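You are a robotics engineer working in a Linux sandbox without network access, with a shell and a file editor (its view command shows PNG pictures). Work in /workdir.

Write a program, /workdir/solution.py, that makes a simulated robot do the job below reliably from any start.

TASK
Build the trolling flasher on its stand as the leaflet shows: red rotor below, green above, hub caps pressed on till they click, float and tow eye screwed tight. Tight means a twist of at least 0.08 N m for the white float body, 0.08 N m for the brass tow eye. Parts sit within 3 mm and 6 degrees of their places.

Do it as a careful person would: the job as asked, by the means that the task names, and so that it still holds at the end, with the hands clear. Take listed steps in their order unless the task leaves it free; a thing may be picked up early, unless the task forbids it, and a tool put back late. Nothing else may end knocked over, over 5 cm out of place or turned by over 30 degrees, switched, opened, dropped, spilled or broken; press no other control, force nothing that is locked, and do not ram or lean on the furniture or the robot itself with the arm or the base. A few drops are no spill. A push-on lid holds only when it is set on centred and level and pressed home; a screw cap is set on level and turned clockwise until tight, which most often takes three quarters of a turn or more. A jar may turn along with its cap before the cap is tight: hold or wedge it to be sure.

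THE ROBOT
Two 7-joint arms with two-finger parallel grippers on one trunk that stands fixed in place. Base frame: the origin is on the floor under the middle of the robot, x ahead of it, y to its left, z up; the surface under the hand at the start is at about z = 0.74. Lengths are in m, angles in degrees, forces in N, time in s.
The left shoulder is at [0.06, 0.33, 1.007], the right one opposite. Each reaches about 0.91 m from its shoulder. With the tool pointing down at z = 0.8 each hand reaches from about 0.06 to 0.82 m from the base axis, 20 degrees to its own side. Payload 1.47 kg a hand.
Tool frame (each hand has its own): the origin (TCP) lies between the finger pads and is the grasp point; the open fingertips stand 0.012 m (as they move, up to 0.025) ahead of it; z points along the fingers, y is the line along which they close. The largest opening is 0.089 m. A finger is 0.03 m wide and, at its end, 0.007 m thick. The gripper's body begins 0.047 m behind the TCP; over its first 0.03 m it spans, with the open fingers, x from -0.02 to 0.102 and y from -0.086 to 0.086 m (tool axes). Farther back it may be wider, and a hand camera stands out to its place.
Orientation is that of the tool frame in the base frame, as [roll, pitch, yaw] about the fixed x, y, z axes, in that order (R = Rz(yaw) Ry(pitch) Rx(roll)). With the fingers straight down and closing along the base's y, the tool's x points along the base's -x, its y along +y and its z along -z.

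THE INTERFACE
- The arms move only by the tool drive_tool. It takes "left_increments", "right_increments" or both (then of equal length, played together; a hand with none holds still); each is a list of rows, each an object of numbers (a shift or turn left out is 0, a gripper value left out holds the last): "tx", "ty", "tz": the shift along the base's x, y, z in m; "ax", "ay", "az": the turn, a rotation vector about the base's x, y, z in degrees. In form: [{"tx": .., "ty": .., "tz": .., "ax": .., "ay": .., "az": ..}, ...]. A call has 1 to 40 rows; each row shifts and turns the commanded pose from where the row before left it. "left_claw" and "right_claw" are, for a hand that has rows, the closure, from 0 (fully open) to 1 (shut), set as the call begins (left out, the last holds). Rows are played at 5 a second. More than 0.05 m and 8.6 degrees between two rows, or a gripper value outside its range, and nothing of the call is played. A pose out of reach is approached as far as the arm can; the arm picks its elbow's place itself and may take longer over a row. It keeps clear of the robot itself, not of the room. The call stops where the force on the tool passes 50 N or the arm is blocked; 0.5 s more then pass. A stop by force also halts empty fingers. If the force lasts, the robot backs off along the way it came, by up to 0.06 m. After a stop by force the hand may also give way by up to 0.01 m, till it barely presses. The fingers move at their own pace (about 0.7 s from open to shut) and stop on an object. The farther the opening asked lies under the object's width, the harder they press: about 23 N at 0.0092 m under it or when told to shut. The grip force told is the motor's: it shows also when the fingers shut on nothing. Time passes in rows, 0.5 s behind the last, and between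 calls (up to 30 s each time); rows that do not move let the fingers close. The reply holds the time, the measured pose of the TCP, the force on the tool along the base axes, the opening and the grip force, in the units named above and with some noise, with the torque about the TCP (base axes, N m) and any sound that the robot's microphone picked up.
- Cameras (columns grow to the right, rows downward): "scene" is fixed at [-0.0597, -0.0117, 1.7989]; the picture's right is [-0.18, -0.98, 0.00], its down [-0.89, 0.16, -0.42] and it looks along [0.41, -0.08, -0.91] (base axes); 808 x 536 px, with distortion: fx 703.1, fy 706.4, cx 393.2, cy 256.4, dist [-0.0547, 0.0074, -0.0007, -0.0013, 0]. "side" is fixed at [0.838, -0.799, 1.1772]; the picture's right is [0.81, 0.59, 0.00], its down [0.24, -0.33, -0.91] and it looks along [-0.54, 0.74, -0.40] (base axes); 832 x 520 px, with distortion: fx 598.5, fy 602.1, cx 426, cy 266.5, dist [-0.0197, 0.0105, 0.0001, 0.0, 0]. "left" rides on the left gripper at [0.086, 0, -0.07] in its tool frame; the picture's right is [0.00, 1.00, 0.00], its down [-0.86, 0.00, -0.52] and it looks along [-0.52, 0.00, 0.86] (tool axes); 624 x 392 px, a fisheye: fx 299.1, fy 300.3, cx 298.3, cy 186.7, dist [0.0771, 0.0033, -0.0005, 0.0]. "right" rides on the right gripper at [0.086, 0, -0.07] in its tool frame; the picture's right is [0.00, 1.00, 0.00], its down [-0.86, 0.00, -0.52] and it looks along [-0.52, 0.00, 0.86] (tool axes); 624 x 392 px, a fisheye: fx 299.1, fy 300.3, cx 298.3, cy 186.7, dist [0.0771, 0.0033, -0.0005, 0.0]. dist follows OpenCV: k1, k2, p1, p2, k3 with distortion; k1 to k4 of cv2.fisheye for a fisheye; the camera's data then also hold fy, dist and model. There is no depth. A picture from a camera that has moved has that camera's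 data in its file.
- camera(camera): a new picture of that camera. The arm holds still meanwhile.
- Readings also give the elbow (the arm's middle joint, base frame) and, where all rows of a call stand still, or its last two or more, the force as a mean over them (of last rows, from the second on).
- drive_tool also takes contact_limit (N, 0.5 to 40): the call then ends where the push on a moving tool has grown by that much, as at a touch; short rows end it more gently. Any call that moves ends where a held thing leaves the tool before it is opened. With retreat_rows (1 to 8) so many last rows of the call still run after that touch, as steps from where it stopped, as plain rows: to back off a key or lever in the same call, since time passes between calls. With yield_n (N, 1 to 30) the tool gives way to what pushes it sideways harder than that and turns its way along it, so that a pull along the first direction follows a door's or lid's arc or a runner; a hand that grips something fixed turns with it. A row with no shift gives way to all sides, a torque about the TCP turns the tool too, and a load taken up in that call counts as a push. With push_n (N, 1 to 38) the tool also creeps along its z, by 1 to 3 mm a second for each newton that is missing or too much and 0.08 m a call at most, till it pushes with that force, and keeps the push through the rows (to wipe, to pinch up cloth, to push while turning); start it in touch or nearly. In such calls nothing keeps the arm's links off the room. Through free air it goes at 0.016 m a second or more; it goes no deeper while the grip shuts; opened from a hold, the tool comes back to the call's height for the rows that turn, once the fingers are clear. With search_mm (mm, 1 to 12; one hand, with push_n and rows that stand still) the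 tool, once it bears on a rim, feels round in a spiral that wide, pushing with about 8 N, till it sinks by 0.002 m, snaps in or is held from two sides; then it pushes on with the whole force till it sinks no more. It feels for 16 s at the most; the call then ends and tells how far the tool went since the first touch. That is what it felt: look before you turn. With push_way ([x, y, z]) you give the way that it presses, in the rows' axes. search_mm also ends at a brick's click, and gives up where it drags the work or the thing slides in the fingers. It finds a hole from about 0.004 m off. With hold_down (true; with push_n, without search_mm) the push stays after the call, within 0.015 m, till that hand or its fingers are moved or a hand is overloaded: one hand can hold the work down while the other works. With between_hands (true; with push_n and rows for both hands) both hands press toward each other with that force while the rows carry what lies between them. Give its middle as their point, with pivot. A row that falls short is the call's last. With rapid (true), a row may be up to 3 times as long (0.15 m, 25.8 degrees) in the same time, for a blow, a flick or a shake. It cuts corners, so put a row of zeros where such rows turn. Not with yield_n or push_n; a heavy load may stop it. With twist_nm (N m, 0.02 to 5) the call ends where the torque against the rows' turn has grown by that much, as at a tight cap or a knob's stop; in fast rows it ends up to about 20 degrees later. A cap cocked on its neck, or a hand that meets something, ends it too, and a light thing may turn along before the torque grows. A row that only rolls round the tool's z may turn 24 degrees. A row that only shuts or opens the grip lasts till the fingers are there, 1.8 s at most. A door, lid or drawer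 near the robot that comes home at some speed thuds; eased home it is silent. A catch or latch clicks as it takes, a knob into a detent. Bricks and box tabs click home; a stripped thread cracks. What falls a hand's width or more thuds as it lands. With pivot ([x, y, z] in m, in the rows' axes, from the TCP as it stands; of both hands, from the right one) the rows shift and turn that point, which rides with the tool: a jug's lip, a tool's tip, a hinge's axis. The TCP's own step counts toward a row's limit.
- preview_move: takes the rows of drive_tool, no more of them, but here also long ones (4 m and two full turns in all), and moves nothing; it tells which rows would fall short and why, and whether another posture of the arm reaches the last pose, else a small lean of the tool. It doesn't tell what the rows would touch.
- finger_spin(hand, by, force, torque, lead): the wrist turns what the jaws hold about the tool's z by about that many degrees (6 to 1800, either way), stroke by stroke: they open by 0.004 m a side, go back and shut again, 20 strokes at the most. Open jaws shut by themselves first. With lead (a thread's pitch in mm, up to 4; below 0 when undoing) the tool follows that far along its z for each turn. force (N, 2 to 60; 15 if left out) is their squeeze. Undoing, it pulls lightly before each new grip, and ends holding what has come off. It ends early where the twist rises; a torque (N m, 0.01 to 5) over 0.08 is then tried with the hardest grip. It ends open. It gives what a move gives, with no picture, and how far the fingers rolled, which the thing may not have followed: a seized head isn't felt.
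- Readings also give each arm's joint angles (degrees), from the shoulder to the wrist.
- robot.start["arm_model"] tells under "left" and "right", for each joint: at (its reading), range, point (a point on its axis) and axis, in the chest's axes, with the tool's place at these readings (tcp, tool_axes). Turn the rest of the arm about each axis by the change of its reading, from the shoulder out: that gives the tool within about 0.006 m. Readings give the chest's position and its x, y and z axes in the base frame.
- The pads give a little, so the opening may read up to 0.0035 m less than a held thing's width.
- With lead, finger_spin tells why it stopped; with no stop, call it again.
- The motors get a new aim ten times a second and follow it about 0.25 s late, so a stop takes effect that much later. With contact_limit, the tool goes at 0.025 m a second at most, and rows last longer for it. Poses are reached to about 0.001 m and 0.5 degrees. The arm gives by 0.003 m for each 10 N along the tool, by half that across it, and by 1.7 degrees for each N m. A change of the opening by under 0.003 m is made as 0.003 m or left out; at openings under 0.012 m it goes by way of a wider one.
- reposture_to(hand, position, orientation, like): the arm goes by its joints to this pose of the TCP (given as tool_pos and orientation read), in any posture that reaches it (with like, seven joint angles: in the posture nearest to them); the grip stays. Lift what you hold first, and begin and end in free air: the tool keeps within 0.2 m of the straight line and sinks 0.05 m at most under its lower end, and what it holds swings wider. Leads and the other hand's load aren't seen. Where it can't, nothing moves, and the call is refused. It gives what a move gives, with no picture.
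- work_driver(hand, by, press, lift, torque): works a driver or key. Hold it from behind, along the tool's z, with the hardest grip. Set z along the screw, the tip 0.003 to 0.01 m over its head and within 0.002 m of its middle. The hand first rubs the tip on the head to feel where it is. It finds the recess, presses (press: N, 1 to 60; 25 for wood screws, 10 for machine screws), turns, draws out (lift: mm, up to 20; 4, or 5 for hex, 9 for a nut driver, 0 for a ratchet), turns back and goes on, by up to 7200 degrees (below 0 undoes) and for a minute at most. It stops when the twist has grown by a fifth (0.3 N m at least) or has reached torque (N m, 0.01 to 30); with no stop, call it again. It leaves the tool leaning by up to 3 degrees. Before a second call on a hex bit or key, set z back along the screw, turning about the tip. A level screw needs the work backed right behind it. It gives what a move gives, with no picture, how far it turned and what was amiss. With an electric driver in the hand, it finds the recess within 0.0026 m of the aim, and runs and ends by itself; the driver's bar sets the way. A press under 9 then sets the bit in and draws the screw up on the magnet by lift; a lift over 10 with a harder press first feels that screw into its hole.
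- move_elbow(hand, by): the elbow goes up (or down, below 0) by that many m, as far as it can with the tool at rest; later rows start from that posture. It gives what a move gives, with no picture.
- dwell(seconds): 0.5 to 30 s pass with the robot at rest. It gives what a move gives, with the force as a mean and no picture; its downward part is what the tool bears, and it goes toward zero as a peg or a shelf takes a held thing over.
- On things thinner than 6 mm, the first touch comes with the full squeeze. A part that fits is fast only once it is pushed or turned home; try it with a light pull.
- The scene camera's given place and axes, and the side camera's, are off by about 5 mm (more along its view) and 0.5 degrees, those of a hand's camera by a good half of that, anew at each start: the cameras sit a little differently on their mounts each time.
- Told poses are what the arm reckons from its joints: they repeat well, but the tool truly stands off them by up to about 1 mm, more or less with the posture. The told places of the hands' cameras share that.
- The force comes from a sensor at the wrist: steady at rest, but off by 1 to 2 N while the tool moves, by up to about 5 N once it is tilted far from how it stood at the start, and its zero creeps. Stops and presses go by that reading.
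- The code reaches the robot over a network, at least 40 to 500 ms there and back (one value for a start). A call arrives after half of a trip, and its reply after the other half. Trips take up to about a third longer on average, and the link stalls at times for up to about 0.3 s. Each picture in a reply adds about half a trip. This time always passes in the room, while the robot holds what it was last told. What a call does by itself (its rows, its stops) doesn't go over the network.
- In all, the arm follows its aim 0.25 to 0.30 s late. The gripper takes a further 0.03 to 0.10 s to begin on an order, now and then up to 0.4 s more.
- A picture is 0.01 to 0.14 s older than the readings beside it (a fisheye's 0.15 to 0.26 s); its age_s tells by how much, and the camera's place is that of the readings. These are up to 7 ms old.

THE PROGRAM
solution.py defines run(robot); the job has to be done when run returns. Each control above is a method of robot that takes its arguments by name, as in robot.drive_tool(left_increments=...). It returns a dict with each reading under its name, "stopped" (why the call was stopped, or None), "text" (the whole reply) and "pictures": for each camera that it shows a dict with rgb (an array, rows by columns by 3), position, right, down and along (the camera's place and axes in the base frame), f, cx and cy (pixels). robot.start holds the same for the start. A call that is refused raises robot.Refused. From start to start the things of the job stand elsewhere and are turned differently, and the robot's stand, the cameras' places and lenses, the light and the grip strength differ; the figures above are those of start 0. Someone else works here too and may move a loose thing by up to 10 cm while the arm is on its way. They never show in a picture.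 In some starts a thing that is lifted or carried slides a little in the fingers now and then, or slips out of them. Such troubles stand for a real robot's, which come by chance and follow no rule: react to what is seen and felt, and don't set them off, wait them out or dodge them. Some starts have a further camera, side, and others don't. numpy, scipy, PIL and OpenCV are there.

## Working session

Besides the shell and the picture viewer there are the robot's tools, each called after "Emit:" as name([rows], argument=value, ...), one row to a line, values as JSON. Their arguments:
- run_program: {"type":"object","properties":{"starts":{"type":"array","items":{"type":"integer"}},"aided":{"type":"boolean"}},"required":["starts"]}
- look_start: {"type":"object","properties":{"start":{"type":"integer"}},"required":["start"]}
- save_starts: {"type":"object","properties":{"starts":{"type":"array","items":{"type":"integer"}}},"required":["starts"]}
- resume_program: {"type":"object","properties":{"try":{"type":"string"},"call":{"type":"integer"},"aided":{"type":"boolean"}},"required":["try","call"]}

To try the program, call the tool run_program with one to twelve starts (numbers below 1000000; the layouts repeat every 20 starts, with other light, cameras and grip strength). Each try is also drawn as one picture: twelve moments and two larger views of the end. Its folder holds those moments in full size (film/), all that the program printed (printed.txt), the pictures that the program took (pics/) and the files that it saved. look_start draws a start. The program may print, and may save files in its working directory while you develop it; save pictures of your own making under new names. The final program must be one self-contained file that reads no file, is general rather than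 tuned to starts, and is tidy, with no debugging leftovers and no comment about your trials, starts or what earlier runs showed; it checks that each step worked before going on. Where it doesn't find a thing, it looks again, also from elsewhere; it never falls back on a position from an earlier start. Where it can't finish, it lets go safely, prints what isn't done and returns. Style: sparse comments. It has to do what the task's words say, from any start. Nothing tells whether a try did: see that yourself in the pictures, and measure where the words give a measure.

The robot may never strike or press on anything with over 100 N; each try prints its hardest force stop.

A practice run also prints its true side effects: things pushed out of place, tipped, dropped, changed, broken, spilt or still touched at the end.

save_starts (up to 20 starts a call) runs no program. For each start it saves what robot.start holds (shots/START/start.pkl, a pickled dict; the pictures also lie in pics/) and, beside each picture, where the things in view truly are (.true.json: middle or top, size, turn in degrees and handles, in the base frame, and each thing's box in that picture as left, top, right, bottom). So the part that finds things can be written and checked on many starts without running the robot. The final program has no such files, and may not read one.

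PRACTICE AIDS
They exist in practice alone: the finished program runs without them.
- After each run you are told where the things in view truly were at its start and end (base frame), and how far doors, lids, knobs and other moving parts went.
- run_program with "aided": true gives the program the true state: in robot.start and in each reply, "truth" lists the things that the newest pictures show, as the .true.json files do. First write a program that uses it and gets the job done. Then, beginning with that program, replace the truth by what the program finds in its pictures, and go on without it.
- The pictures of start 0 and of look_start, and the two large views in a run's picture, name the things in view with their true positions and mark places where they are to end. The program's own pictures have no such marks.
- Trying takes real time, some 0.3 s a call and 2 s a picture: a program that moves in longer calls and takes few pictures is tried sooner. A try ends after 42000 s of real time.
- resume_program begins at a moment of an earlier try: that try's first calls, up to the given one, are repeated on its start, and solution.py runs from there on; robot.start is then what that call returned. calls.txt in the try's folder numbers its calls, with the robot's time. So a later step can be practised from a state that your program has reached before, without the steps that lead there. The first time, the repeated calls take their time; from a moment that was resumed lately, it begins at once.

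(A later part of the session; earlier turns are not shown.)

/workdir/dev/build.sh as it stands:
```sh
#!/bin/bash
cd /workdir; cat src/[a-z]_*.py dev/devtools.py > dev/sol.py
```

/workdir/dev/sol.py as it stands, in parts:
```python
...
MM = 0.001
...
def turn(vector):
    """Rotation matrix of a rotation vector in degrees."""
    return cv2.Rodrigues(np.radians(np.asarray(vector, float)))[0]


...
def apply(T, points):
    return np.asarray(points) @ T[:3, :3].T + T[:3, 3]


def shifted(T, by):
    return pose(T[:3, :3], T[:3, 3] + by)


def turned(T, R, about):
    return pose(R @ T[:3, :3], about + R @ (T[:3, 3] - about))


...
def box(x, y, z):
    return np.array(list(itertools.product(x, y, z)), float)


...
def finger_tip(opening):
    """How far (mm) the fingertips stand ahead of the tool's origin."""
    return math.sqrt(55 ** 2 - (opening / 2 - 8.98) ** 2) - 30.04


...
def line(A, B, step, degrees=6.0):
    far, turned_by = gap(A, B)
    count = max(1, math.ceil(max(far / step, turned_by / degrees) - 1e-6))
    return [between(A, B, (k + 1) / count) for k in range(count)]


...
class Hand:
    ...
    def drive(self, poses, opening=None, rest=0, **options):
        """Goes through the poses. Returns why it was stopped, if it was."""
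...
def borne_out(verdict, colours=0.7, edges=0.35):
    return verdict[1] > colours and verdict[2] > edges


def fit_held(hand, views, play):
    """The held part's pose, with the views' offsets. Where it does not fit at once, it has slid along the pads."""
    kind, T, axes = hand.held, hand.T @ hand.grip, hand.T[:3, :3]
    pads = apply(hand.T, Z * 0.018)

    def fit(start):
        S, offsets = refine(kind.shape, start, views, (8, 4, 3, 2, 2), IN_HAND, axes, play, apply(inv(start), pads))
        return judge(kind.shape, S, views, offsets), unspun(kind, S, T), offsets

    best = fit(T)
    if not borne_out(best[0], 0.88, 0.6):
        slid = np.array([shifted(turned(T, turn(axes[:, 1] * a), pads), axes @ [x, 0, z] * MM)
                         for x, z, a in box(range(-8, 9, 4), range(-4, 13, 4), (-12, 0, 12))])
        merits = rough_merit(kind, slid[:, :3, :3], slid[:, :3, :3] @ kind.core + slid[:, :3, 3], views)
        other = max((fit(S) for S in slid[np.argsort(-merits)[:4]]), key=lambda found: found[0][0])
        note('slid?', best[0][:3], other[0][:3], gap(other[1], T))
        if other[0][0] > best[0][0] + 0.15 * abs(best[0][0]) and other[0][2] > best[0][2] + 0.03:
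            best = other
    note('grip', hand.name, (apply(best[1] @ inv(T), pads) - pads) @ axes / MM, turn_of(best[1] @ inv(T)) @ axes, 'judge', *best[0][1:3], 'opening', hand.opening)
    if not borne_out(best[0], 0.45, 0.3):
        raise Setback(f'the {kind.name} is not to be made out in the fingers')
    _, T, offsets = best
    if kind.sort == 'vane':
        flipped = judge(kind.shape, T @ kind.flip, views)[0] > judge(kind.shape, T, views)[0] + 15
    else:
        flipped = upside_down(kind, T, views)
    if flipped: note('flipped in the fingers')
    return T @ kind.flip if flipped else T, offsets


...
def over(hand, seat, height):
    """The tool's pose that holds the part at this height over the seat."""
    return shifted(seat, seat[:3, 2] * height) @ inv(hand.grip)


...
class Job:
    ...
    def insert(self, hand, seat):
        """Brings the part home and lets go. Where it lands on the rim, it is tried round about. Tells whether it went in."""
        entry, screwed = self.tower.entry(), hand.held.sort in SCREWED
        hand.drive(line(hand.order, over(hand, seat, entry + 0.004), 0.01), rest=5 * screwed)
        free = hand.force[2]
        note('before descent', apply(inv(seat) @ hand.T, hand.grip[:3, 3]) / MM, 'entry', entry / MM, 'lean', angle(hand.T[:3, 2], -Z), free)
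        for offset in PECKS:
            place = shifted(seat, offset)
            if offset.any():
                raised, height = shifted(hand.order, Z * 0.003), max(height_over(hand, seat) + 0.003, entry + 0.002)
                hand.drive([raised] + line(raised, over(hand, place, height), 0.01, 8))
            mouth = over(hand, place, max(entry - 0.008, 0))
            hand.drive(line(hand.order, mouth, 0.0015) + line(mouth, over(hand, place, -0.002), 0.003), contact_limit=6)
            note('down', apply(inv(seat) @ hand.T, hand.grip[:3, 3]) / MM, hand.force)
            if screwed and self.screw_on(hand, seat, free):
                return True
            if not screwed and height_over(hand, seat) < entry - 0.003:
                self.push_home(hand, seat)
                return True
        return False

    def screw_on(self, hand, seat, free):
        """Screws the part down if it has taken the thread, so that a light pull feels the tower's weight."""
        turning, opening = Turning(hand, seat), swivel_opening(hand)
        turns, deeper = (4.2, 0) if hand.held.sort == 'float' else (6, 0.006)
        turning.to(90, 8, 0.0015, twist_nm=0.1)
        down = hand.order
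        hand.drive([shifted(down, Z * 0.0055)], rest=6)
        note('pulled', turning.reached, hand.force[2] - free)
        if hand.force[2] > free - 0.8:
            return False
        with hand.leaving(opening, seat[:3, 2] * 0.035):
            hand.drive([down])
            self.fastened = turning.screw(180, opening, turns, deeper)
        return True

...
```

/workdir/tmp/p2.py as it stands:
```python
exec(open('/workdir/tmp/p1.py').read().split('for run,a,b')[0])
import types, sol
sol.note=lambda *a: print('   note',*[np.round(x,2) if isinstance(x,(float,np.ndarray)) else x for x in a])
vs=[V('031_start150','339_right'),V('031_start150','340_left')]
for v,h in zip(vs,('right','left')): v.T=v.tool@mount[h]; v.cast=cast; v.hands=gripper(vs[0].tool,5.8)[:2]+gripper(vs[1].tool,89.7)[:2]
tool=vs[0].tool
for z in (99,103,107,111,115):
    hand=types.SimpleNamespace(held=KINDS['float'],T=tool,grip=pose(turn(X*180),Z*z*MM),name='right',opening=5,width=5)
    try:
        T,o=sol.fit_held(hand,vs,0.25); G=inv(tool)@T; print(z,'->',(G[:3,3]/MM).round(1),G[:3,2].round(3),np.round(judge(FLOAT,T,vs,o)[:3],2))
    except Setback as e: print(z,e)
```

```bash
cd /workdir; cat src/i_hand.py
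```

```text
OPEN = 88.9
STILL = [{}]
SHARES = (0.25, 0.33, 0.33, 0.5, 1)
# The twist (N m) from which a screwed part is tight.
TIGHT = 0.08


class Setback(Exception):
    """Something went wrong that another attempt may mend."""


class Lost(Setback):
    """Things no longer lie where they were seen."""


class Blocked(Setback):
    """An arm finds no way from where it is."""


def line(A, B, step, degrees=6.0):
    far, turned_by = gap(A, B)
    count = max(1, math.ceil(max(far / step, turned_by / degrees) - 1e-6))
    return [between(A, B, (k + 1) / count) for k in range(count)]


def backed(T, distance):
    return shifted(T, -distance * T[:3, 2])


class Hand:
    """One arm with its gripper and camera. Openings are in mm."""

    def __init__(self, rig, name, chain):
        self.rig, self.name, self.chain = rig, name, chain
        self.side = 1 if name == 'left' else -1
        self.mount, self.cast, self.bias = MOUNT, 0.0, np.zeros(3)
        self.held = self.grip = self.width = self.sets = self.sent = None
        self.tried, self.balks = [], []

    def read(self, reply):
        R = Rotation.from_euler('xyz', reply[self.name + '_orientation'], degrees=True).as_matrix()
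        self.told = pose(R, reply[self.name + '_tool_pos'])
        self.q = np.array(reply[self.name + '_joint angles'])
        self.opening = reply[self.name + '_opening'] / MM
        self.force = np.array(reply[self.name + '_wrist_force'])
        self.moment = np.array(reply[self.name + '_moment'])

    @property
    def T(self):
        """The tool's pose, as its camera's data have it."""
        return shifted(self.told, self.bias)

    @property
    def order(self):
        """The pose that the arm has been told to keep. Rows count from here."""
        return shifted(self.sent, self.bias)

    @property
    def other(self):
        return self.rig.hands[OTHER[self.name]]

    @property
    def load(self):
        """The held part, as a list of (shape, pose in the tool frame)."""
        return [(self.held.shape, self.grip)] if self.held else []

    def stance(self, T=None, q=None, opening=None):
        return Stance(self.chain, self.T if T is None else T, self.q if q is None else q,
                      self.opening if opening is None else opening, self.load)

    def call(self, name, path, **arguments):
        """Makes a call that moves along the path. Returns why it was stopped, if it was."""
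        stopped = self.rig.call(name, **arguments)['stopped'] or ''
        if stopped: note('stopped', self.name, stopped[:150], self.force, self.moment)
        if "row's line" in stopped:
            fine = path[:1] + [S for A, B in itertools.pairwise(path) for S in line(A, B, 0.3 * MM, 0.3)]
            self.sent = shifted(min(fine, key=lambda S: np.dot(gap(S, self.T), (1 / MM, 1))), -self.bias)
        else:
            self.sent = self.told if stopped else shifted(path[-1], -self.bias)
        for hand in (self, self.other):
            if hand.held and (hand.opening < min(hand.width / 3, 1) or hand is self and 'left the' in stopped):
                kind, hand.held = hand.held, None
                raise Lost(f'the {kind.name} slipped out of the fingers')
        return stopped

    def drive(self, poses, opening=None, rest=0, **options):
        """Goes through the poses. Returns why it was stopped, if it was."""
        poses = [self.order, *poses]
        rows = [dict(zip(('tx', 'ty', 'tz', 'ax', 'ay', 'az'), np.r_[B[:3, 3] - A[:3, 3], turn_of(B @ inv(A))].tolist()))
                for A, B in itertools.pairwise(poses)] + STILL * rest
        poses += poses[-1:] * rest
        if opening is not None:
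            options[self.name + '_claw'] = float(np.clip(1 - opening / OPEN, 0, 1))
        for k in range(0, len(rows), 40):
            stopped = self.call('drive_tool', poses[k:k + 41], **{self.name + '_increments': rows[k:k + 40]}, **options)
            if stopped:
                return stopped
        return ''

    def feel(self, goal, step, limit):
        """A straight move that ends at a touch. Tells whether there was one."""
        return bool(self.drive(line(self.order, goal, step), contact_limit=limit))

    def reaches(self, goal):
        """A straight move through free air. Tells whether the arm has made it."""
        for leeway in (0.002, 0.006):
            if self.drive(line(self.order, goal, 0.025, 8)):
                raise Lost(f'the {self.name} arm was held up')
            if gap(self.T, goal)[0] < leeway:
                return True
            note('glide off', (self.T[:3, 3] - goal[:3, 3]) / MM, self.force)
            self.sent = self.told
        self.balk(goal)
        return False

    def glide(self, goal):
        if not self.reaches(goal):
            raise Blocked(f'the {self.name} arm gets no farther')

    def balk(self, goal):
        """Remembers that the arm would not go on from here towards the goal."""
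        note('balk', self.name, self.T[:3, 3], goal[:3, 3])
        self.balks.append(shifted(self.T, 0.025 * unit(goal[:3, 3] - self.T[:3, 3])))

    def balks_at(self, T):
        return any(far < 0.02 and turned_by < 20 for far, turned_by in (gap(T, S) for S in self.balks))

    def jaws(self, opening):
        self.drive([], opening, rest=1)

    def let_go(self, opening=None):
        self.held = None
        self.jaws(opening or max(self.width, self.opening) + 2 * LEEWAY)

    @contextlib.contextmanager
    def leaving(self, opening, way):
        """Whatever happens within, the part stays where it is, and the hand opens and draws back."""
        self.held = None
        try:
            yield
        finally:
            self.jaws(opening)
            self.glide(shifted(self.order, way))

    def reposture(self, T, q, share):
        """Goes to the posture by the joints. Where the robot declines, rows do a share of the way. Tells whether it is there."""
        angles = Rotation.from_matrix(T[:3, :3]).as_euler('xyz', degrees=True).tolist()
        try:
            stopped = self.call('reposture_to', [T], hand=self.name, position=(T[:3, 3] - self.bias).tolist(),
                                orientation=angles, like=q.tolist())
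        except self.rig.robot.Refused:
            note('reposture refused', share, self.q, q)
            return self.sweep(self.q + share * (q - self.q)) and share == 1
        if stopped or gap(self.T, T)[0] > 0.01:
            self.sent = self.told
            raise Setback(f'the {self.name} arm was held up')
        return True

    def sweep(self, q):
        """Follows the tool's path to a posture with rows. Where that fails, it comes back the same way and tells so."""
        poses = self.chain.forward(np.linspace(self.q, q, 8))[0]
        poses[:, :3, 3] += self.order[:3, 3] - poses[0, :3, 3]
        way = [self.order] + [S for A, B in itertools.pairwise(poses) for S in line(A, B, 0.025, 7)]
        if not self.drive(way[1:], contact_limit=12) and gap(self.T, way[-1])[0] < 0.01:
            return True
        k = np.argmin([np.dot(gap(S, self.T), (1 / MM, 1)) for S in way[:-1]])
        self.sent = self.told
        self.balk(way[k + 1])
        self.drive(line(self.order, way[k], 0.025, 7) + way[:k][::-1], contact_limit=12)
        self.sent = self.told
        return False

    def look(self):
        view = View(self.rig.robot.camera(camera=self.name)['pictures'][self.name], self.cast)
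        view.tool = view.T @ inv(MOUNT)
        self.bias = view.tool[:3, 3] - self.told[:3, 3]
        view.T = view.tool @ self.mount
        view.hands = gripper(view.tool, self.opening + 0.8)[:2] + gripper(self.other.T, self.other.opening + 0.8)
        return view

    def tune(self, views):
        """Learns the camera's place and colours from some of its views with open fingers, and corrects these."""
        self.mount, self.cast = calibrate(views, self.opening + 0.8), colour_cast([view.rgb for view in views])
        for view in views:
            view.T, view.cast = view.tool @ self.mount, self.cast
        return views


class Turning:
    """A hand that turns the part between its fingers about its axis. Angles count clockwise from mid-stroke."""

    def __init__(self, hand, part, middle=0):
        self.hand, self.centre, self.axis = hand, part[:3, 3], part[:3, 2]
        hand.drive([], rest=3)
        self.middle, self.idle = turned(hand.T, turn(self.axis * -middle), self.centre), self.twist

    @property
    def reached(self):
        return -turn_of(self.hand.order @ inv(self.middle)) @ self.axis

    @property
    def twist(self):
        return (self.hand.moment + np.cross(self.hand.T[:3, 3] - self.centre, self.hand.force)) @ self.axis

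    def to(self, goal, step, sunk=0.0, **options):
        angles = np.linspace(self.reached, goal, math.ceil(abs(goal - self.reached) / step) + 1)[1:]
        poses = [shifted(turned(self.middle, turn(self.axis * -a), self.centre), self.axis * -sunk) for a in angles]
        return self.hand.drive(poses, **options)

    def regrip(self, start, opening):
        hand = self.hand
        hand.jaws(opening)
        hand.sent = hand.told
        upright = angle(hand.T[:3, 2], -self.axis) < 10
        if self.to(start, 22.5 if upright else 8, rest=3, rapid=upright):
            raise Setback(f'the {hand.name} arm was held up')
        self.idle = self.twist
        hand.jaws(0)
        if abs(hand.opening - hand.width) > 2.5:
            raise Lost('the fingers missed the part to be turned')

    def screw(self, span, opening, turns, deeper=0.0):
        """Turns stroke by stroke, and slowly once it is stiff, to the thread's end. Tells whether it became tight."""
        twist, stiff, wary = 0, 0, 0
        for _ in range(round(turns * 360 / span) + 80):
            if self.reached > span / 2 - 1:
                turns -= span / 360
                if turns < 0:
                    break
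                self.middle, deeper = shifted(self.middle, self.axis * -deeper), 0
                self.regrip(-span / 2, opening)
            if wary > 0:
                stopped = self.to(min(self.reached + 1.5, span / 2), 4, 0.003, rest=3)
            else:
                stopped = self.to(span / 2, 8.4 if span > 90 else 3, 0.0015, rest=3, twist_nm=0.075)
            twist = self.twist - self.idle
            stiff += twist > 0.045
            wary = 5 if stopped or twist > 0.045 else wary - 1
            note('stroke', turns, self.reached, twist, self.hand.force, self.hand.opening, self.hand.T[:3, 3] / MM)
            if twist > 2.2 * TIGHT or stiff > 28:
                break
        tight = twist > 1.2 * TIGHT
        if tight:
            print(f'Screwed tight with {twist:.2f} N m.')
        return tight


class Rig:
    def __init__(self, robot):
        self.robot, start = robot, robot.start
        chest = pose(Rotation.from_matrix(np.array(start['chest axes']).T).as_matrix(), start['chest position'])
        self.hands = {name: Hand(self, name, Chain(start['arm_model'][name], chest)) for name in HANDS}
        self.sounds = ''
        for hand in self.hands.values():
            hand.read(start)
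            hand.sent = hand.told

    def call(self, name, **arguments):
        self.reply = reply = getattr(self.robot, name)(**arguments)
        self.sounds += str(reply.get('heard', ''))
        if 'heard' in reply: note('heard', reply['heard'])
        for hand in self.hands.values():
            hand.read(reply)
        return reply


# --------------------------------------------------------- keeping clear

# Straight moves by which a hand gets into free air: back along its fingers, out to its own side, and up.
WAYS_OUT = np.array([(0, 0, 0), (0, 0, 3), (4, 0, 0), (0, 0, 7), (9, 0, 0), (0, 7, 2), (0, 0, 12), (8, 0, 8), (3, 13, 5),
                     (0, 0, 18)]) / 100
BALL_SIDES = unit([[0, 0, -1], [0.87, 0, -0.5], [0, 1, -0.1], [0.7, 0.7, -0.2], [0, -1, -0.3]])


def apart(these, those, reach):
    """Least distance between two lists of (shape, pose), up to `reach`."""
    if not those:
        return reach
    middles, radii = np.array([apply(T, s.middle) for s, T in those]), np.array([s.radius for s, _ in those])
    for shape, T in these:
        back = inv(T)
        outside = np.linalg.norm(np.maximum(np.abs(apply(back, middles) - shape.middle) - shape.half, 0), axis=1)
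        for k in np.flatnonzero(outside < radii + reach):
            other, S = those[k][0], back @ those[k][1]
            reach = other.nearest(apply(inv(S), shape.vertices), shape.nearest(apply(S, other.cloud), reach))
    return reach


class Stance:
    """The room that an arm takes up, with its gripper and what that holds."""

    def __init__(self, chain, T, q, opening, load=()):
        self.bodies = gripper(T, opening) + [(shape, T @ grip) for shape, grip in load]
        self.balls = chain.balls(q)
        self.from_foot = (cdist(self.balls, chain.other_foot) - BALL_RADII[:, None] - FOOT_RADII).min()


class Space:
    """What a hand has to keep clear of: the room, some bodies, and stances of the other arm."""

    def __init__(self, room, bodies, others=()):
        self.room, self.bodies, self.others = room, bodies, others

    def of_points(self, points, reach=0.004):
        flat = points.reshape(-1, 3)
        d, low, high = self.room.distance(flat), flat.min(0), flat.max(0)
        for shape, T in self.bodies:
            middle = apply(T, shape.middle)
            if norm(middle - np.clip(middle, low, high)) < shape.radius + reach:
                local = apply(inv(T), flat)
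                near = (np.abs(local - shape.middle) < shape.half + reach).all(1)
                d[near] = np.minimum(d[near], shape.distance(local[near]))
        return d.reshape(points.shape[:-1])

    def of_bodies(self, bodies, reach):
        for shape, T in bodies:
            reach = min(reach, self.room.distance(apply(T, shape.cloud)).min())
        return apart(bodies, self.bodies, reach) if reach > -MM else reach

    def tall(self):
        points = np.vstack([np.empty((0, 3))] + [apply(T, shape.cloud[::6]) for shape, T in self.bodies])
        return points[points[:, 2] > TABLE + 0.06]

    def of_arms(self, stance, reach):
        points = stance.balls[ARM_BALLS, None] + (BALL_RADII[ARM_BALLS, None, None] + 0.01) * BALL_SIDES
        reach = min(reach, self.room.above(points).min(), stance.from_foot)
        reach = (cdist(self.tall, stance.balls[:10]) - BALL_RADII[:10]).min(initial=reach)
        for other in self.others:
            gaps = cdist(stance.balls, other.balls) - BALL_RADII[:, None] - BALL_RADII
            reach = min(reach, gaps[ARM_BALLS[:, None] | ARM_BALLS].min())
        return reach

    def from_others(self, stance, reach):
        reach = self.of_arms(stance, reach)
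        for other in self.others:
            reach = apart(stance.bodies, other.bodies, reach + 0.006) - 0.006 if reach > -MM else reach
        return reach

    def clearance(self, stance, reach=0.012):
        reach = self.from_others(stance, reach)
        return self.of_bodies(stance.bodies, reach) if reach > -MM else reach

    def open_spots(self):
        """The places on the table or a tray, one for each hand, with the most level room round them."""
        middle = self.room.stand[:3, 3]
        spots = middle + box(np.arange(-0.25, 0.1, 0.015), np.arange(-0.45, 0.46, 0.015), (0, 0.012))
        spots = spots[(spots[:, 0] > 0.28) & (np.abs(spots[:, 1] - middle[1]) > 0.13)]
        level, room = np.ones(len(spots), bool), -0.06 * np.linalg.norm(spots - middle, axis=1)
        for radius in np.arange(0.01, 0.085, 0.01):
            ring = spots[level, None] + lathe((radius, 0.006), sides=20)
            level[level] = ((np.abs(self.of_points(ring, 0.007) - 0.006) < MM) & self.room.allows(ring)).all(1)
            room += 0.01 * level
            if not level.any():
                break
        return [spots[np.where((spots[:, 1] > middle[1]) == left, room, -1).argmax()] for left in (True, False)]

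    def way_out(self, hand):
        """The roomiest way, aside and then up, for a hand that is hemmed in."""
        best, found = -np.inf, []
        if self.clearance(hand.stance(), 0.03) < 0.025:
            for far, yaw in [(0, 0), *itertools.product((0.03, 0.06, 0.1), range(0, 360, 30))]:
                aside = shifted(hand.T, far * turn(Z * yaw) @ X)
                above, room = shifted(aside, Z * 0.07), 0.008
                if hand.chain.goes_on(hand.q, aside) and hand.chain.goes_on(hand.q, above):
                    for T in line(hand.T, aside, 0.01) + line(aside, above, 0.01):
                        room = self.clearance(hand.stance(T), room) if room > best else room
                    if room > best + 0.3 * MM:
                        best, found = room, [aside, above]
        return found

    def route(self, hand, goal, roundabout=False):
        """Legs to the goal: a pose each, with the joint angles before and after it where the move is by the joints.

        A roundabout way leads through one more posture, which is sought at random.
        """
        ends = hand.T, goal
        ways = np.array([[shifted(backed(T, back), [0, out * hand.side, up]) for back, out, up in WAYS_OUT] for T in ends])
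        qs, costs = (a.reshape(2, len(WAYS_OUT), -1) for a in hand.chain.solve(ways.reshape(-1, 4, 4)))
        usable = np.isfinite(costs[..., 0]) & (np.abs(qs - qs[:, :1]).max(2) < 60)
        if not usable[1, 0]:
            return None
        qs[0], usable[0, 0] = hand.q + qs[0] - qs[0, 0], True
        margins = [self.clearance(hand.stance(T, q)) for T, q in zip(ends, qs[:, 0])]
        if margins[1] < MM or hand.balks_at(goal):
            return None

        def straight(P, Q, q, margin):
            return all(self.clearance(hand.stance(T, q)) > margin and not hand.balks_at(T) for T in line(P, Q, 0.012))

        @functools.cache
        def leads_out(end, k):
            return (self.clearance(hand.stance(ways[end, k], qs[end, k])) > 0.01
                    and straight(ends[end], ways[end, k], qs[end, k], min(margins[end], 0.005) - MM))

        def swung(qa, qb, widening):
            count = int(np.abs((qb - qa) * [1, 1, 1, 1, 0.6, 0.6, 0.4]).max() / 2.5) + 3
            steps = np.linspace(qa, qb, count)
            poses = hand.chain.forward(steps)[0]
            points = poses[:, :3, 3]
            stray = np.linalg.norm(points - np.linspace(points[0], points[-1], count), axis=1).max()
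            if stray > 0.18 or points[:, 2].min() < points[[0, -1], 2].min() - 0.04 or any(map(hand.balks_at, poses[1:])):
                return False
            order = np.argsort(np.arange(1, count - 1) * 0.618 % 1) + 1
            needed = 0.009 + widening * np.minimum(order, count - 1 - order).clip(max=5)
            return all(self.clearance(hand.stance(poses[k], steps[k]), room + MM) > room for k, room in zip(order, needed))

        far, turned_by = gap(*ends)
        if far < 0.3 * MM and turned_by < 0.3:
            return []
        if (far < 0.08 and turned_by < 30 and np.abs(hand.q - qs[1, 0]).max() < 45 and not locks(hand.q, qs[1, 0])
                and straight(*ends, qs[1, 0], min(margins) - 2 * MM)):
            return [(goal, None, None)]
        detours = np.linalg.norm(WAYS_OUT, axis=1) + WAYS_OUT.any(1) * (0.06 + locks(qs, qs[:, :1]))
        choices = sorted(itertools.product(*map(np.flatnonzero, usable), (0,) if roundabout else (0.003, 0)),
                         key=lambda k: detours[0, k[0]] + detours[1, k[1]] + 0.35 * (k[2] == 0))
        attempts = ((a, b, widening) for a, b, widening in choices if leads_out(0, a) and leads_out(1, b))
        rng = np.random.default_rng(0)
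        for a, b, widening in itertools.islice(itertools.cycle(attempts), 800) if roundabout else attempts:
            swings = [(ways[1, b], qs[0, a], qs[1, b])]
            if roundabout:
                via = qs[0, a] + rng.random() * (qs[1, b] - qs[0, a]) + rng.normal(size=7) * [22, 20, 0, 22, 25, 22, 30]
                via = np.clip(via, *(hand.chain.range + [15, -15]).T)
                T = hand.chain.forward(via[None])[0][0]
                if via[3] < 40 or self.clearance(hand.stance(T, via), 0.025) < 0.02:
                    continue
                swings = [(T, qs[0, a], via), (ways[1, b], via, qs[1, b])]
            if all(swung(qa, qb, widening) for _, qa, qb in swings):
                return [(ways[0, a], None, None)] * bool(a) + swings + [(goal, None, None)] * bool(b)
        return None
```

```bash
cd /workdir; ls -ld --time-style=full-iso runs/02[7-9]* runs/03* | awk '{print $6,$7,$9}'; nproc; uptime
```

```text
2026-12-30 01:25:10.838974413 runs/027_start133
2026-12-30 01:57:49.671057034 runs/028_start133
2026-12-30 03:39:36.915314627 runs/029_start136
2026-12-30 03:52:55.079348292 runs/029_start137
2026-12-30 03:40:14.435316209 runs/029_start139
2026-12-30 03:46:12.403331308 runs/029_start141
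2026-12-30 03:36:22.519306428 runs/029_start143
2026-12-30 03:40:12.735316138 runs/029_start153
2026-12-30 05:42:17.623625089 runs/030_start142
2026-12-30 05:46:25.055635526 runs/030_start144
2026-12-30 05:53:30.875653486 runs/030_start145
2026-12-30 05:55:32.607658620 runs/030_start146
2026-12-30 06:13:15.571703454 runs/030_start147
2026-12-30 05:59:03.403667511 runs/030_start148
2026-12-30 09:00:18.468126204 runs/031_start149
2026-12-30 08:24:59.764036840 runs/031_start150
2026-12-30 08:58:36.608121907 runs/031_start151
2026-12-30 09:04:38.892137188 runs/031_start152
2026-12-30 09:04:46.304137500 runs/031_start154
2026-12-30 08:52:45.308107090 runs/031_start155
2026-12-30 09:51:33.312255895 runs/032_start150
2
 10:15:39 up 1 day,  7:52,  0 users,  load average: 0.00, 0.00, 0.00
```

```bash
cd /workdir; export OMP_NUM_THREADS=1; python dev/ends.py 031 149 0.492 0.014 151 0.418 0.061 152 0.421 0.07 154 0.548 0.025 155 0.435 0.057; cat dev/aims.py; grep -n "def finger_tip" -A8 src/*.py; grep -n "def rough_merit" -A22 src/*.py; grep -n "def judge" -A36 src/*.py
```

```text
import sys,re; sys.path[:0]=['/workdir/dev','/workdir']
from util import *
import sol
OLD=[16,48,60,72,72,72,72,84,94,138,150,162,162,162,162,174,184,196]
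NAMES={'keel':'keel','bead':'bead','red hub':'red rotor','green hub':'green rotor','red vane':'red leaf','green vane':'green leaf','red cap':'red hub cap','green cap':'green hub cap'}
MID={'keel':(0,0,43.5),'bead':(0,0,6),'hub':(0,0,12),'cap':(0,0,5.2),'vane':(37.25,0,1.8)}
class Fake:
    Refused=Exception
def job_at(R,n):
    """A Job in the state of the last checkpoint before call n, with that call's readings."""
    rb=Fake(); rb.start=R.L[0][2]; job=Job(rb); st=R.state(n)
    job.room=job.tower.room=st['room']; job.loose,job.tower.parts=st['loose'],st['parts']; job.__dict__.update(st.get('extra',{}))
    if isinstance(job.offered,bool): job.offered=None
    if R.dir.split('/')[-1]<'013':
        for k,p in enumerate(job.tower.parts): p.T=shifted(p.T,Z*(STEPS[k][1]-OLD[k])*MM)
    for h in job.hands: h.__dict__.update(st['hands'][h.name]); h.read(R.reading(n))
    for h in job.hands: h.sent=h.told
    return job
def mockjob(w,n):
    rb=Fake(); rb.start=pickle.load(open(f'/workdir/shots/{w}/start.pkl','rb')); job=Job(rb); st=load_state(f'/workdir/tmp/mock{w}/state_{n:04d}.pkl')
    job.room=job.tower.room=st['room']; job.loose,job.tower.parts=st['loose'],st['parts']; job.__dict__.update(st['extra'])
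    for h in job.hands: h.__dict__.update(st['hands'][h.name])
    return job
def feed(R,job,ns):
    """Makes the hands' next looks return the pictures of these calls."""
    q={}
    for n in ns: q[R.L[n][1]['camera']]=n
    def camera(camera): return {'pictures':{camera:withrgb(R.L[q[camera]][2]['pictures'][camera])}}
    job.rig.robot.camera=camera
    for h in job.hands: h.read(R.reading(ns[0])); h.sent=h.told
def episodes(name):
    """Lists of the calls at which the aims of one set_on ended."""
    out=[]; prev=''
    for l in open(f'/workdir/runs/{name}/notes.txt'):
        m=re.match(r'\[(\d+) .*?\] (\S+)',l)
        if not m: continue
        if m[2].startswith('====='): out.append([])
        if m[2]=='grip' and prev=='sight': out[-1].append(int(m[1]))
        if m[2] not in('slid?','spun?'): prev=m[2]
    return [e for e in out if e]
def truth_at(R,n): return next(x[2]['truth'] for x in R.L[n::-1] if isinstance(x[2],dict) and 'truth' in x[2])
def error(R,n,job,hand,D):
    tr=truth_at(R,n); k=hand.held
    def near(name,P):
        c=[np.array(t['centre']) for t in tr if NAMES.get(name,'?') in t['name']]
        c=min(c,key=lambda c:norm(c-P)) if c else None
        return c if c is not None and norm(c-P)<0.012 else None
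    if k.sort not in MID: return None
    P=apply(hand.T@hand.grip,np.array(MID[k.sort])*MM); t=near(k.name,P)
    if t is None: return None
    refs=[job.tower.last('hub')] if k.sort=='vane' else [p for p in job.tower.head() if p.kind.sort in('keel','bead','hub','cap')] or job.tower.parts[-1:]
    es=[]
    for p in refs:
        if p.kind.sort in MID:
            Q=apply(D@p.T,np.array(MID[p.kind.sort])*MM); u=near(p.kind.name,Q)
            if u is not None: es.append(Q-u)
    if not es:
        u=[np.array(x['centre']) for x in tr if 'stand' in x['name']][0]; z=job.tower.top(); Q=apply(D,np.r_[job.room.stand[:2,3],z]); es=[Q-np.r_[u[:2],z]]
    return (P-t)/MM,np.mean(es,0)/MM
if __name__=='__main__':
    res=[]
    for name in sys.argv[2:]:
        R=Run(name)
        for ep in episodes(name):
            job=job_at(R,ep[0]); hand=next(h for h in job.hands if h.held); D=None
            for i,n in enumerate(ep[:1]):
                feed(R,job,[n-1,n]); g=hand.grip
                try: D,views=job.aim(hand)
                except Setback as e: print(name,n,hand.held.name,e); break
                res.append(dict(run=name,n=n,i=i,kind=hand.held.name,step=len(job.tower.parts),err=error(R,n,job,hand,D),D=D,grip=hand.grip,before=g,tool=hand.T,trim=views[1].trim,
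                    dz=(apply(D,np.r_[job.room.stand[:2,3],job.tower.top()])[2]-job.tower.top())/MM))
    pickle.dump(res,open(f'/workdir/tmp/aims_{sys.argv[1]}.pkl','wb'))
src/c_parts.py:41:def finger_tip(opening):
src/c_parts.py-42-    """How far (mm) the fingertips stand ahead of the tool's origin."""
src/c_parts.py-43-    return math.sqrt(55 ** 2 - (opening / 2 - 8.98) ** 2) - 30.04
src/c_parts.py-44-
src/c_parts.py-45-
src/c_parts.py-46-@functools.lru_cache(64)
src/c_parts.py-47-def finger_shape(opening):
src/c_parts.py-48-    tip, solids = finger_tip(opening), []
src/c_parts.py-49-    for side in (-1, 1):
src/f_find.py:84:def rough_merit(kind, R, core, views, room=None):
src/f_find.py-85-    """Colour agreement for many poses at once, given by rotation and place of the core."""
src/f_find.py-86-    points = core[:, None] + kind.probes @ R.transpose(0, 2, 1)
src/f_find.py-87-    merit = 0
src/f_find.py-88-    for view in views:
src/f_find.py-89-        areas = kind.probe_areas[((view.eye - core.mean(0)) @ R @ SIGHTS.T).argmax(1)]
src/f_find.py-90-        merit = merit + (view.agreement((view.project(points) + 0.5).astype(int), kind.probe_colours) * areas).sum(1)
src/f_find.py-91-    merit = merit / len(views)
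src/f_find.py-92-    sunk = np.maximum(0, -room.support(points[:, ::2]).min(1) / MM - 2) if room else 0
src/f_find.py-93-    return merit - np.abs(merit) * np.minimum(0.04 * sunk, 1)
src/f_find.py-94-
src/f_find.py-95-
src/f_find.py-96-def guesses(kind, core, views, room, R, count, flat=False):
src/f_find.py-97-    """Distinct poses near a place that the colours speak for, starting from the rotations R."""
src/f_find.py-98-    rng, found = np.random.default_rng(0), []
src/f_find.py-99-    merit = rough_merit(kind, R, np.tile(core, (len(R), 1)), views, room)
src/f_find.py-100-    while len(found) < count and merit.max() > -1e9:
src/f_find.py-101-        best, place = R[merit.argmax()], core
src/f_find.py-102-        alike = R[:, :, 2] @ best[:, 2] > 0.85
src/f_find.py-103-        if kind.spin > 90:
src/f_find.py-104-            side = R[:, :, 0] @ best[:, 0]
src/f_find.py-105-            alike &= (np.abs(side) if kind.spin == 180 else side) > 0.85
src/f_find.py-106-        merit[alike] = -np.inf
src/f_find.py:64:def judge(shape, T, views, offsets=None):
src/f_find.py-65-    """How well the pictures bear a pose out.
src/f_find.py-66-
src/f_find.py-67-    Gives a merit, the shares of its colours and of its edges that are there, and the edges' part of the merit.
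src/f_find.py-68-    """
src/f_find.py-69-    sums = np.full(4, 1e-6)
src/f_find.py-70-    for k, view in enumerate(views):
src/f_find.py-71-        S = T if offsets is None else shifted(T, offsets[k])
src/f_find.py-72-        uv, colours, area = view.cover(shape, S)
src/f_find.py-73-        weight = area * np.where(colours == PALE, 0.5, 1) * np.where(view.free(colours, (uv[:, 1], uv[:, 0])), 1, 0.5)
src/f_find.py-74-        sums[:2] += view.agreement(uv, colours) @ weight, weight.sum()
src/f_find.py-75-        line = Outline(view, shape, S)
src/f_find.py-76-        if len(line.uv) > 3:
src/f_find.py-77-            line.measure(2)
src/f_find.py-78-            weight = line.weight * shape.spacing * np.where(line.outer | (line.colour == HOLE), 1, 0.5)
src/f_find.py-79-            sums[2:] += (line.strength * np.exp(-(line.offset / 0.9) ** 2)) @ weight, weight.sum()
src/f_find.py-80-    agree, area, found, length = sums / len(views)
src/f_find.py-81-    return agree + 3 * (found - 0.4 * length), (1 + agree / area) / 2, found / length, found - 0.4 * length
src/f_find.py-82-
src/f_find.py-83-
src/f_find.py-84-def rough_merit(kind, R, core, views, room=None):
src/f_find.py-85-    """Colour agreement for many poses at once, given by rotation and place of the core."""
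src/f_find.py-86-    points = core[:, None] + kind.probes @ R.transpose(0, 2, 1)
src/f_find.py-87-    merit = 0
src/f_find.py-88-    for view in views:
src/f_find.py-89-        areas = kind.probe_areas[((view.eye - core.mean(0)) @ R @ SIGHTS.T).argmax(1)]
src/f_find.py-90-        merit = merit + (view.agreement((view.project(points) + 0.5).astype(int), kind.probe_colours) * areas).sum(1)
src/f_find.py-91-    merit = merit / len(views)
src/f_find.py-92-    sunk = np.maximum(0, -room.support(points[:, ::2]).min(1) / MM - 2) if room else 0
src/f_find.py-93-    return merit - np.abs(merit) * np.minimum(0.04 * sunk, 1)
src/f_find.py-94-
src/f_find.py-95-
src/f_find.py-96-def guesses(kind, core, views, room, R, count, flat=False):
src/f_find.py-97-    """Distinct poses near a place that the colours speak for, starting from the rotations R."""
src/f_find.py-98-    rng, found = np.random.default_rng(0), []
src/f_find.py-99-    merit = rough_merit(kind, R, np.tile(core, (len(R), 1)), views, room)
src/f_find.py-100-    while len(found) < count and merit.max() > -1e9:
```

View /workdir/tmp/m.jpg

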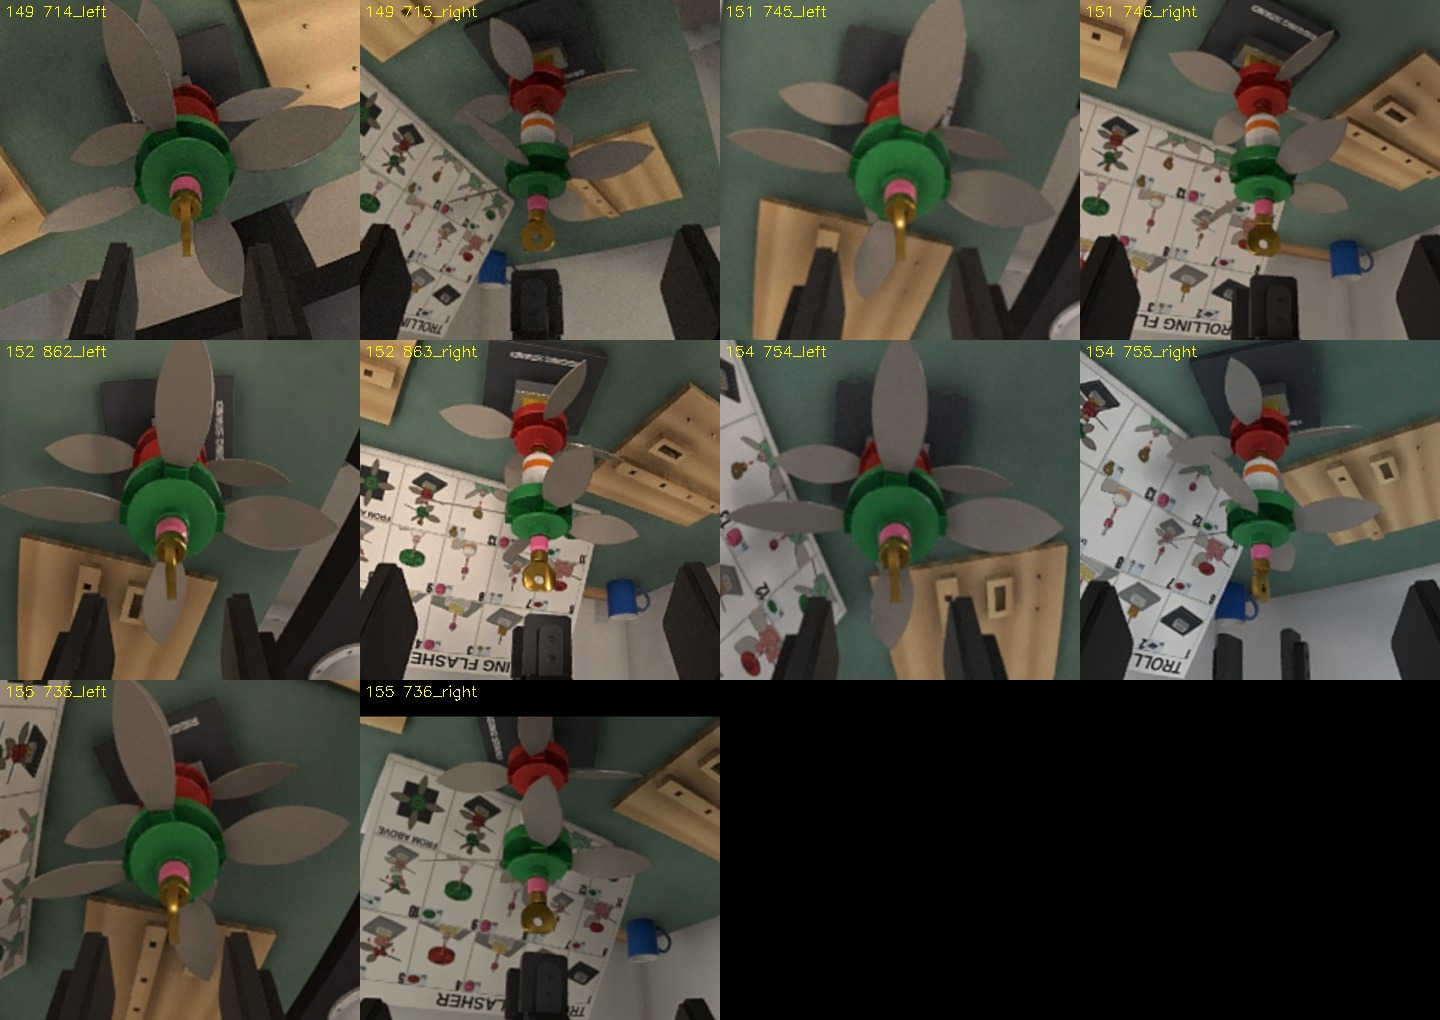

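```bash
cd /workdir; for d in runs/029_start136 runs/030_start142 runs/031_start149; do ls --time-style=full-iso -lrt $d | awk '{print $7,$9}' | head -12; ls --time-style=full-iso -lrt $d/pics | sed -n 2,3p; done; grep -h "before descent" runs/029_*/notes.txt | head -40; grep -h -A3 "before descent" runs/029_start136/notes.txt | tail -12
```

```text
 
00:00:00.000000000 film.png
00:00:00.000000000 calls.txt
02:05:42.906056632 solution.py
02:09:41.067042048 state_0030.pkl
02:10:53.827090108 show_0036_001_examine_keel.jpg
02:11:07.350850973 show_0038_002_last_look.jpg
02:11:24.967091421 state_0042.pkl
02:12:00.717962174 show_0047_003_aim_keel.jpg
02:12:29.194334532 show_0053_004_placed_keel.jpg
02:12:29.196647403 state_0053.pkl
02:12:52.249774362 show_0059_005_examine_bead.jpg
-rw-r--r-- 1 agent agent 307692 1970-01-01 00:00:00.000000000 +0000 699_left.png
-rw-r--r-- 1 agent agent    271 1970-01-01 00:00:00.000000000 +0000 699_left.json
 
00:00:00.000000000 film.png
00:00:00.000000000 calls.txt
04:11:06.428563831 solution.py
05:41:18.473074694 pics
05:41:31.535623145 printed.txt
05:42:17.227625073 film
-rw-r--r-- 1 agent agent 365615 1970-01-01 00:00:00.000000000 +0000 711_right.png
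-rw-r--r-- 1 agent agent    272 1970-01-01 00:00:00.000000000 +0000 711_right.json
 
00:00:00.000000000 film.png
00:00:00.000000000 calls.txt
07:26:49.651295172 solution.py
08:59:22.772453941 pics
08:59:35.770099998 printed.txt
09:00:18.412126201 film
-rw-r--r-- 1 agent agent 376238 1970-01-01 00:00:00.000000000 +0000 715_right.png
-rw-r--r-- 1 agent agent    270 1970-01-01 00:00:00.000000000 +0000 715_right.json
[48 t94 c32] before descent [-0.58 0.58 20.19] entry 16.0 lean 1.2 -1.6
[72 t136 c36] before descent [ 0.17 -0.29 58.64] entry 55.0 lean 1.4 0.0
[94 t168 c40] before descent [ 0.67 0.24 47.43] entry 43.0 lean 1.58 0.2
[121 t209 c42] before descent [ 0.43 0.07 14.12] entry 10.0 lean 19.72 0.1
[146 t243 c44] before descent [-0.25 -0.25 14.39] entry 10.0 lean 20.43 -0.1
[187 t309 c47] before descent [-0.04 0.77 14.22] entry 10.0 lean 30.21 0.0
[225 t374 c53] before descent [ 0.32 -0.26 13.84] entry 10.0 lean 19.93 0.4
[248 t412 c56] before descent [ 0.62 -0.04 22.77] entry 18.5 lean 0.64 0.0
[278 t469 c61] before descent [-1.27 0.22 10.56] entry 6.3 lean 0.22 -0.3
[364 t652 c66] before descent [-0.67 0.07 71.18] entry 67.0 lean 5.7 0.2
[388 t698 c70] before descent [-0.5 -0.1 59.76] entry 55.0 lean 0.14 -0.4
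[412 t735 c74] before descent [-0.4 0.45 14.36] entry 10.0 lean 20.4 0.2
[440 t783 c77] before descent [-0.19 -0.37 14.38] entry 10.0 lean 19.93 0.3
[466 t824 c80] before descent [-0.08 -0.27 13.09] entry 10.0 lean 20.71 -0.1
[514 t911 c85] before descent [ 0.15 -0.04 14.07] entry 10.0 lean 19.74 0.9
[538 t950 c89] before descent [ 0.24 -0.32 33.91] entry 30.5 lean 1.55 0.4
[564 t995 c95] before descent [-0.2 0.13 23.85] entry 20.1 lean 2.16 0.4
[588 t1040 c100] before descent [-0.2 -0.1 10.15] entry 6.5 lean 1.34 0.4
[48 t101 c32] before descent [-0.11 0.5 20.5 ] entry 16.0 lean 1.26 -1.4
[74 t149 c36] before descent [ 0.34 -0. 59.09] entry 55.0 lean 0.91 -0.3
[97 t191 c39] before descent [ 0.02 -0.12 47.56] entry 43.0 lean 0.54 0.1
[123 t230 c43] before descent [ 0.42 0.26 14.33] entry 10.0 lean 20.39 0.2
[147 t270 c46] before descent [-0.32 -0.42 13.94] entry 10.0 lean 19.71 0.3
[172 t312 c49] before descent [-0.96 0.17 13.64] entry 10.0 lean 20.2 0.6
[227 t417 c60] before descent [-1.02 0.79 14.01] entry 10.0 lean 19.4 -1.0
[251 t462 c63] before descent [-0.09 -0.03 22.02] entry 18.5 lean 0.5 0.2
[292 t539 c67] before descent [ 0.01 0.23 10.51] entry 6.3 lean 1.51 -1.2
[379 t750 c74] before descent [ 0.13 0.14 71.66] entry 67.0 lean 2.61 -0.3
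[404 t796 c78] before descent [-0.62 0.32 58.72] entry 55.0 lean 0.67 -1.2
[440 t861 c82] before descent [-0.22 -0.41 14.24] entry 10.0 lean 68.81 -0.3
[465 t904 c86] before descent [ 0.1 0.18 14.21] entry 10.0 lean 19.64 -1.1
[490 t949 c89] before descent [-0.39 -0.1 14.04] entry 10.0 lean 19.83 -0.8
[516 t995 c92] before descent [-0.64 0. 14.43] entry 10.0 lean 20.9 -0.8
[539 t1036 c96] before descent [-0.04 0.33 33.86] entry 30.5 lean 0.45 -0.9
[566 t1096 c104] before descent [ 0.17 -0.01 23.99] entry 20.1 lean 0.4 0.2
[603 t1171 c115] before descent [ 0.1 0.13 11.21] entry 6.5 lean 2.01 -0.2
[48 t77 c31] before descent [-0.37 -0.08 19.66] entry 16.0 lean 2.3 -1.3
[73 t115 c35] before descent [-0.02 0.17 58.6 ] entry 55.0 lean 1.26 -0.1
[96 t148 c39] before descent [ 0.16 -0.03 46.8 ] entry 43.0 lean 0.81 -0.1
[119 t178 c42] before descent [ 0.28 -0.1 13.67] entry 10.0 lean 19.81 0.1
[540 t959 c89] heard snap
[540 t959 c89] stopped right stopped in row 19 (right hand): the force on the tool changed by as much as was asked; the commanded pose now lies on the row's line, as far along as [-0.6 -0.9 1.6] [ 0.05 0.04 -0.01]
--
[564 t995 c95] before descent [-0.2 0.13 23.85] entry 20.1 lean 2.16 0.4
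[565 t998 c95] stopped right stopped in row 11 (right hand): the force on the tool changed by as much as was asked; the commanded pose now lies on the row's line, as far along as [-0.1 -0.3 0.3] [ 0.05 0. -0.01]
[565 t998 c95] down [-0.41 0.13 13.25] [-0.1 -0.3 0.3]
[569 t1001 c95] on tower bead [-0.37 -0.43 -0.98] [-0.92 0.09 5.57] 0.97 0.54
--
[588 t1040 c100] before descent [-0.2 -0.1 10.15] entry 6.5 lean 1.34 0.4
[589 t1043 c100] stopped right stopped in row 8 (right hand): the force on the tool changed by as much as was asked; the commanded pose now lies on the row's line, as far along as t [-0.8 -0.5 0.7] [-0.01 -0.03 0. ]
[589 t1043 c100] down [0.4 0.2 4.25] [-0.8 -0.5 0.7]
[592 t1050 c100] pulled 90.0 -4.1
```

```bash
cd /workdir; export OMP_NUM_THREADS=1; cat > tmp/ed.py <<'EOF'
import sys
sys.path.insert(0,'/workdir/dev'); from sub import sub,between
sub('l',"""        slid = np.array([shifted(turned(T, turn(axes[:, 1] * a), pads), axes @ [x, 0, z] * MM)
                         for x, z, a in box(range(-8, 9, 4), range(-4, 13, 4), (-12, 0, 12))])
""","""        depth = np.clip(finger_tip(hand.width) - apply(hand.grip, kind.shape.vertices)[:, 2].min() / MM, 13, 37)
        slid = np.array([shifted(turned(T, turn(axes[:, 1] * a), pads), axes @ [x, 0, z] * MM)
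                         for x, z, a in box(range(-8, 9, 4), np.arange(-4, depth, 4), (-12, 0, 12))])
""")
sub('l',"if not borne_out(best[0], 0.45, 0.3):","if not borne_out(best[0], 0.45 if kind.sort == 'eye' else 0.55, 0.3):")
sub('l',"""        hand.drive(line(hand.order, over(hand, seat, entry + 0.004), 0.01), rest=5 * screwed)
        free = hand.force[2]
""","""        hand.drive([], rest=5 * screwed)
        free = hand.force[2]
        hand.drive(line(hand.order, over(hand, seat, entry + 0.004), 0.01))
""")
sub('l',"if hand.force[2] > free - 0.8:","if hand.force[2] > free - 1.3:")
EOF
python tmp/ed.py; dev/build.sh; cd dev; time python ../tmp/p2.py; cd ..; grep -c "slid?" runs/02[0-9]_*/notes.txt | awk -F: '{s+=$2} END {print s}'; grep -h " grip " runs/02[0-9]_*/notes.txt | wc -l; grep -h " pulled " runs/0*/notes.txt | awk '{print $NF}' | sort -n | tr '\n' ' '
```

```text
   note slid? (np.float64(-28.244991947303784), np.float64(0.5131370567121825), np.float64(0.35372829992855764)) (np.float64(757.7493995532999), np.float64(0.8500854704994745), np.float64(0.6633230713611299)) (0.022499926537388817, 3.179864018544256)
   note grip right [-0.8  -0.36 21.98] [ 0.46 -3.15  0.  ] judge 0.85 0.66 opening 5
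99 -> [ -5.2  -1.  120.9] [ 0.055  0.008 -0.998] [756.82   0.85   0.66]
   note slid? (np.float64(-35.8678123141161), np.float64(0.5001417803262362), np.float64(0.36400065855525)) (np.float64(757.7493995533009), np.float64(0.8500854704994745), np.float64(0.6633230713611299)) (0.018638542741119393, 3.179864018543866)
   note grip right [-0.58 -0.33 17.99] [ 0.46 -3.15  0.  ] judge 0.85 0.66 opening 5
103 -> [ -5.2  -1.  120.9] [ 0.055  0.008 -0.998] [756.82   0.85   0.66]
   note slid? (np.float64(1.0218905683705515), np.float64(0.5038107175333075), np.float64(0.395649320455838)) (np.float64(757.9802294958569), np.float64(0.8527632489471717), np.float64(0.6610547019824481)) (0.014630372617073437, 4.161846883304163)
   note grip right [ 1.01 -0.35 13.79] [ 0.42 -4.14 -0.  ] judge 0.85 0.66 opening 5
107 -> [ -5.4  -1.  120.6] [ 0.072  0.007 -0.997] [758.54   0.85   0.66]
   note slid? (np.float64(104.09046936638988), np.float64(0.5132462520150072), np.float64(0.482818155712899)) (np.float64(761.4838682533691), np.float64(0.8510620131855167), np.float64(0.6656400574775913)) (0.011017951980639802, 3.948596337838479)
   note grip right [ 1.04 -0.31  9.81] [ 0.42 -3.93 -0.  ] judge 0.85 0.67 opening 5
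111 -> [ -5.3  -1.  120.6] [ 0.068  0.007 -0.998] [760.91   0.85   0.66]
   note slid? (np.float64(101.9302225966807), np.float64(0.5122847001700844), np.float64(0.48164332311589936)) (np.float64(760.6154614340397), np.float64(0.8509893458102735), np.float64(0.6650382168726756)) (0.007802510874065797, 3.9380765447262913)
   note grip right [ 1.28 -0.28  5.83] [ 0.43 -3.91  0.  ] judge 0.85 0.67 opening 5
115 -> [ -5.3  -1.  120.6] [ 0.068  0.008 -0.998] [761.33   0.85   0.66]
91
253
-4.2 -4.2 -4.1 -4.1 -4.1 -4.1 -4.0 -4.0 -4.0 -3.9 -3.9 -3.9 -3.9 -3.9 -3.9 -3.9 -3.9 -3.8 -3.8 -3.7 -3.7 -3.7 -3.7 -3.7 -3.7 -3.7 -3.7 -3.6 -3.6 -3.6 -3.6 -3.6 -3.6 -3.6 -3.5 -3.5 -3.5 -3.5 -3.5 -3.4 -3.4 -3.1 -3.0 -3.0 -2.9 -2.9 -2.8 -2.8 -2.8 -2.8 -2.8 -2.8 -2.7 -2.7 -2.7 -2.7 -2.7 -2.7 -2.7 -2.6 -2.6 -2.6 -2.6 -2.6 -2.6 -2.6 -2.5 -2.5 -2.5 -2.5 -2.5 -2.5 -2.5 -2.4 -2.4 -2.4 -2.4 -2.4 -2.3 -2.3 -2.3 -2.3 -2.2 -2.2 -2.2 -0.4 -0.3 -0.2 -0.1 0.0 0.0 0.1 0.2 0.2 0.2 0.4 0.4 
real	0m3.389s
user	0m3.220s
sys	0m0.120s
```

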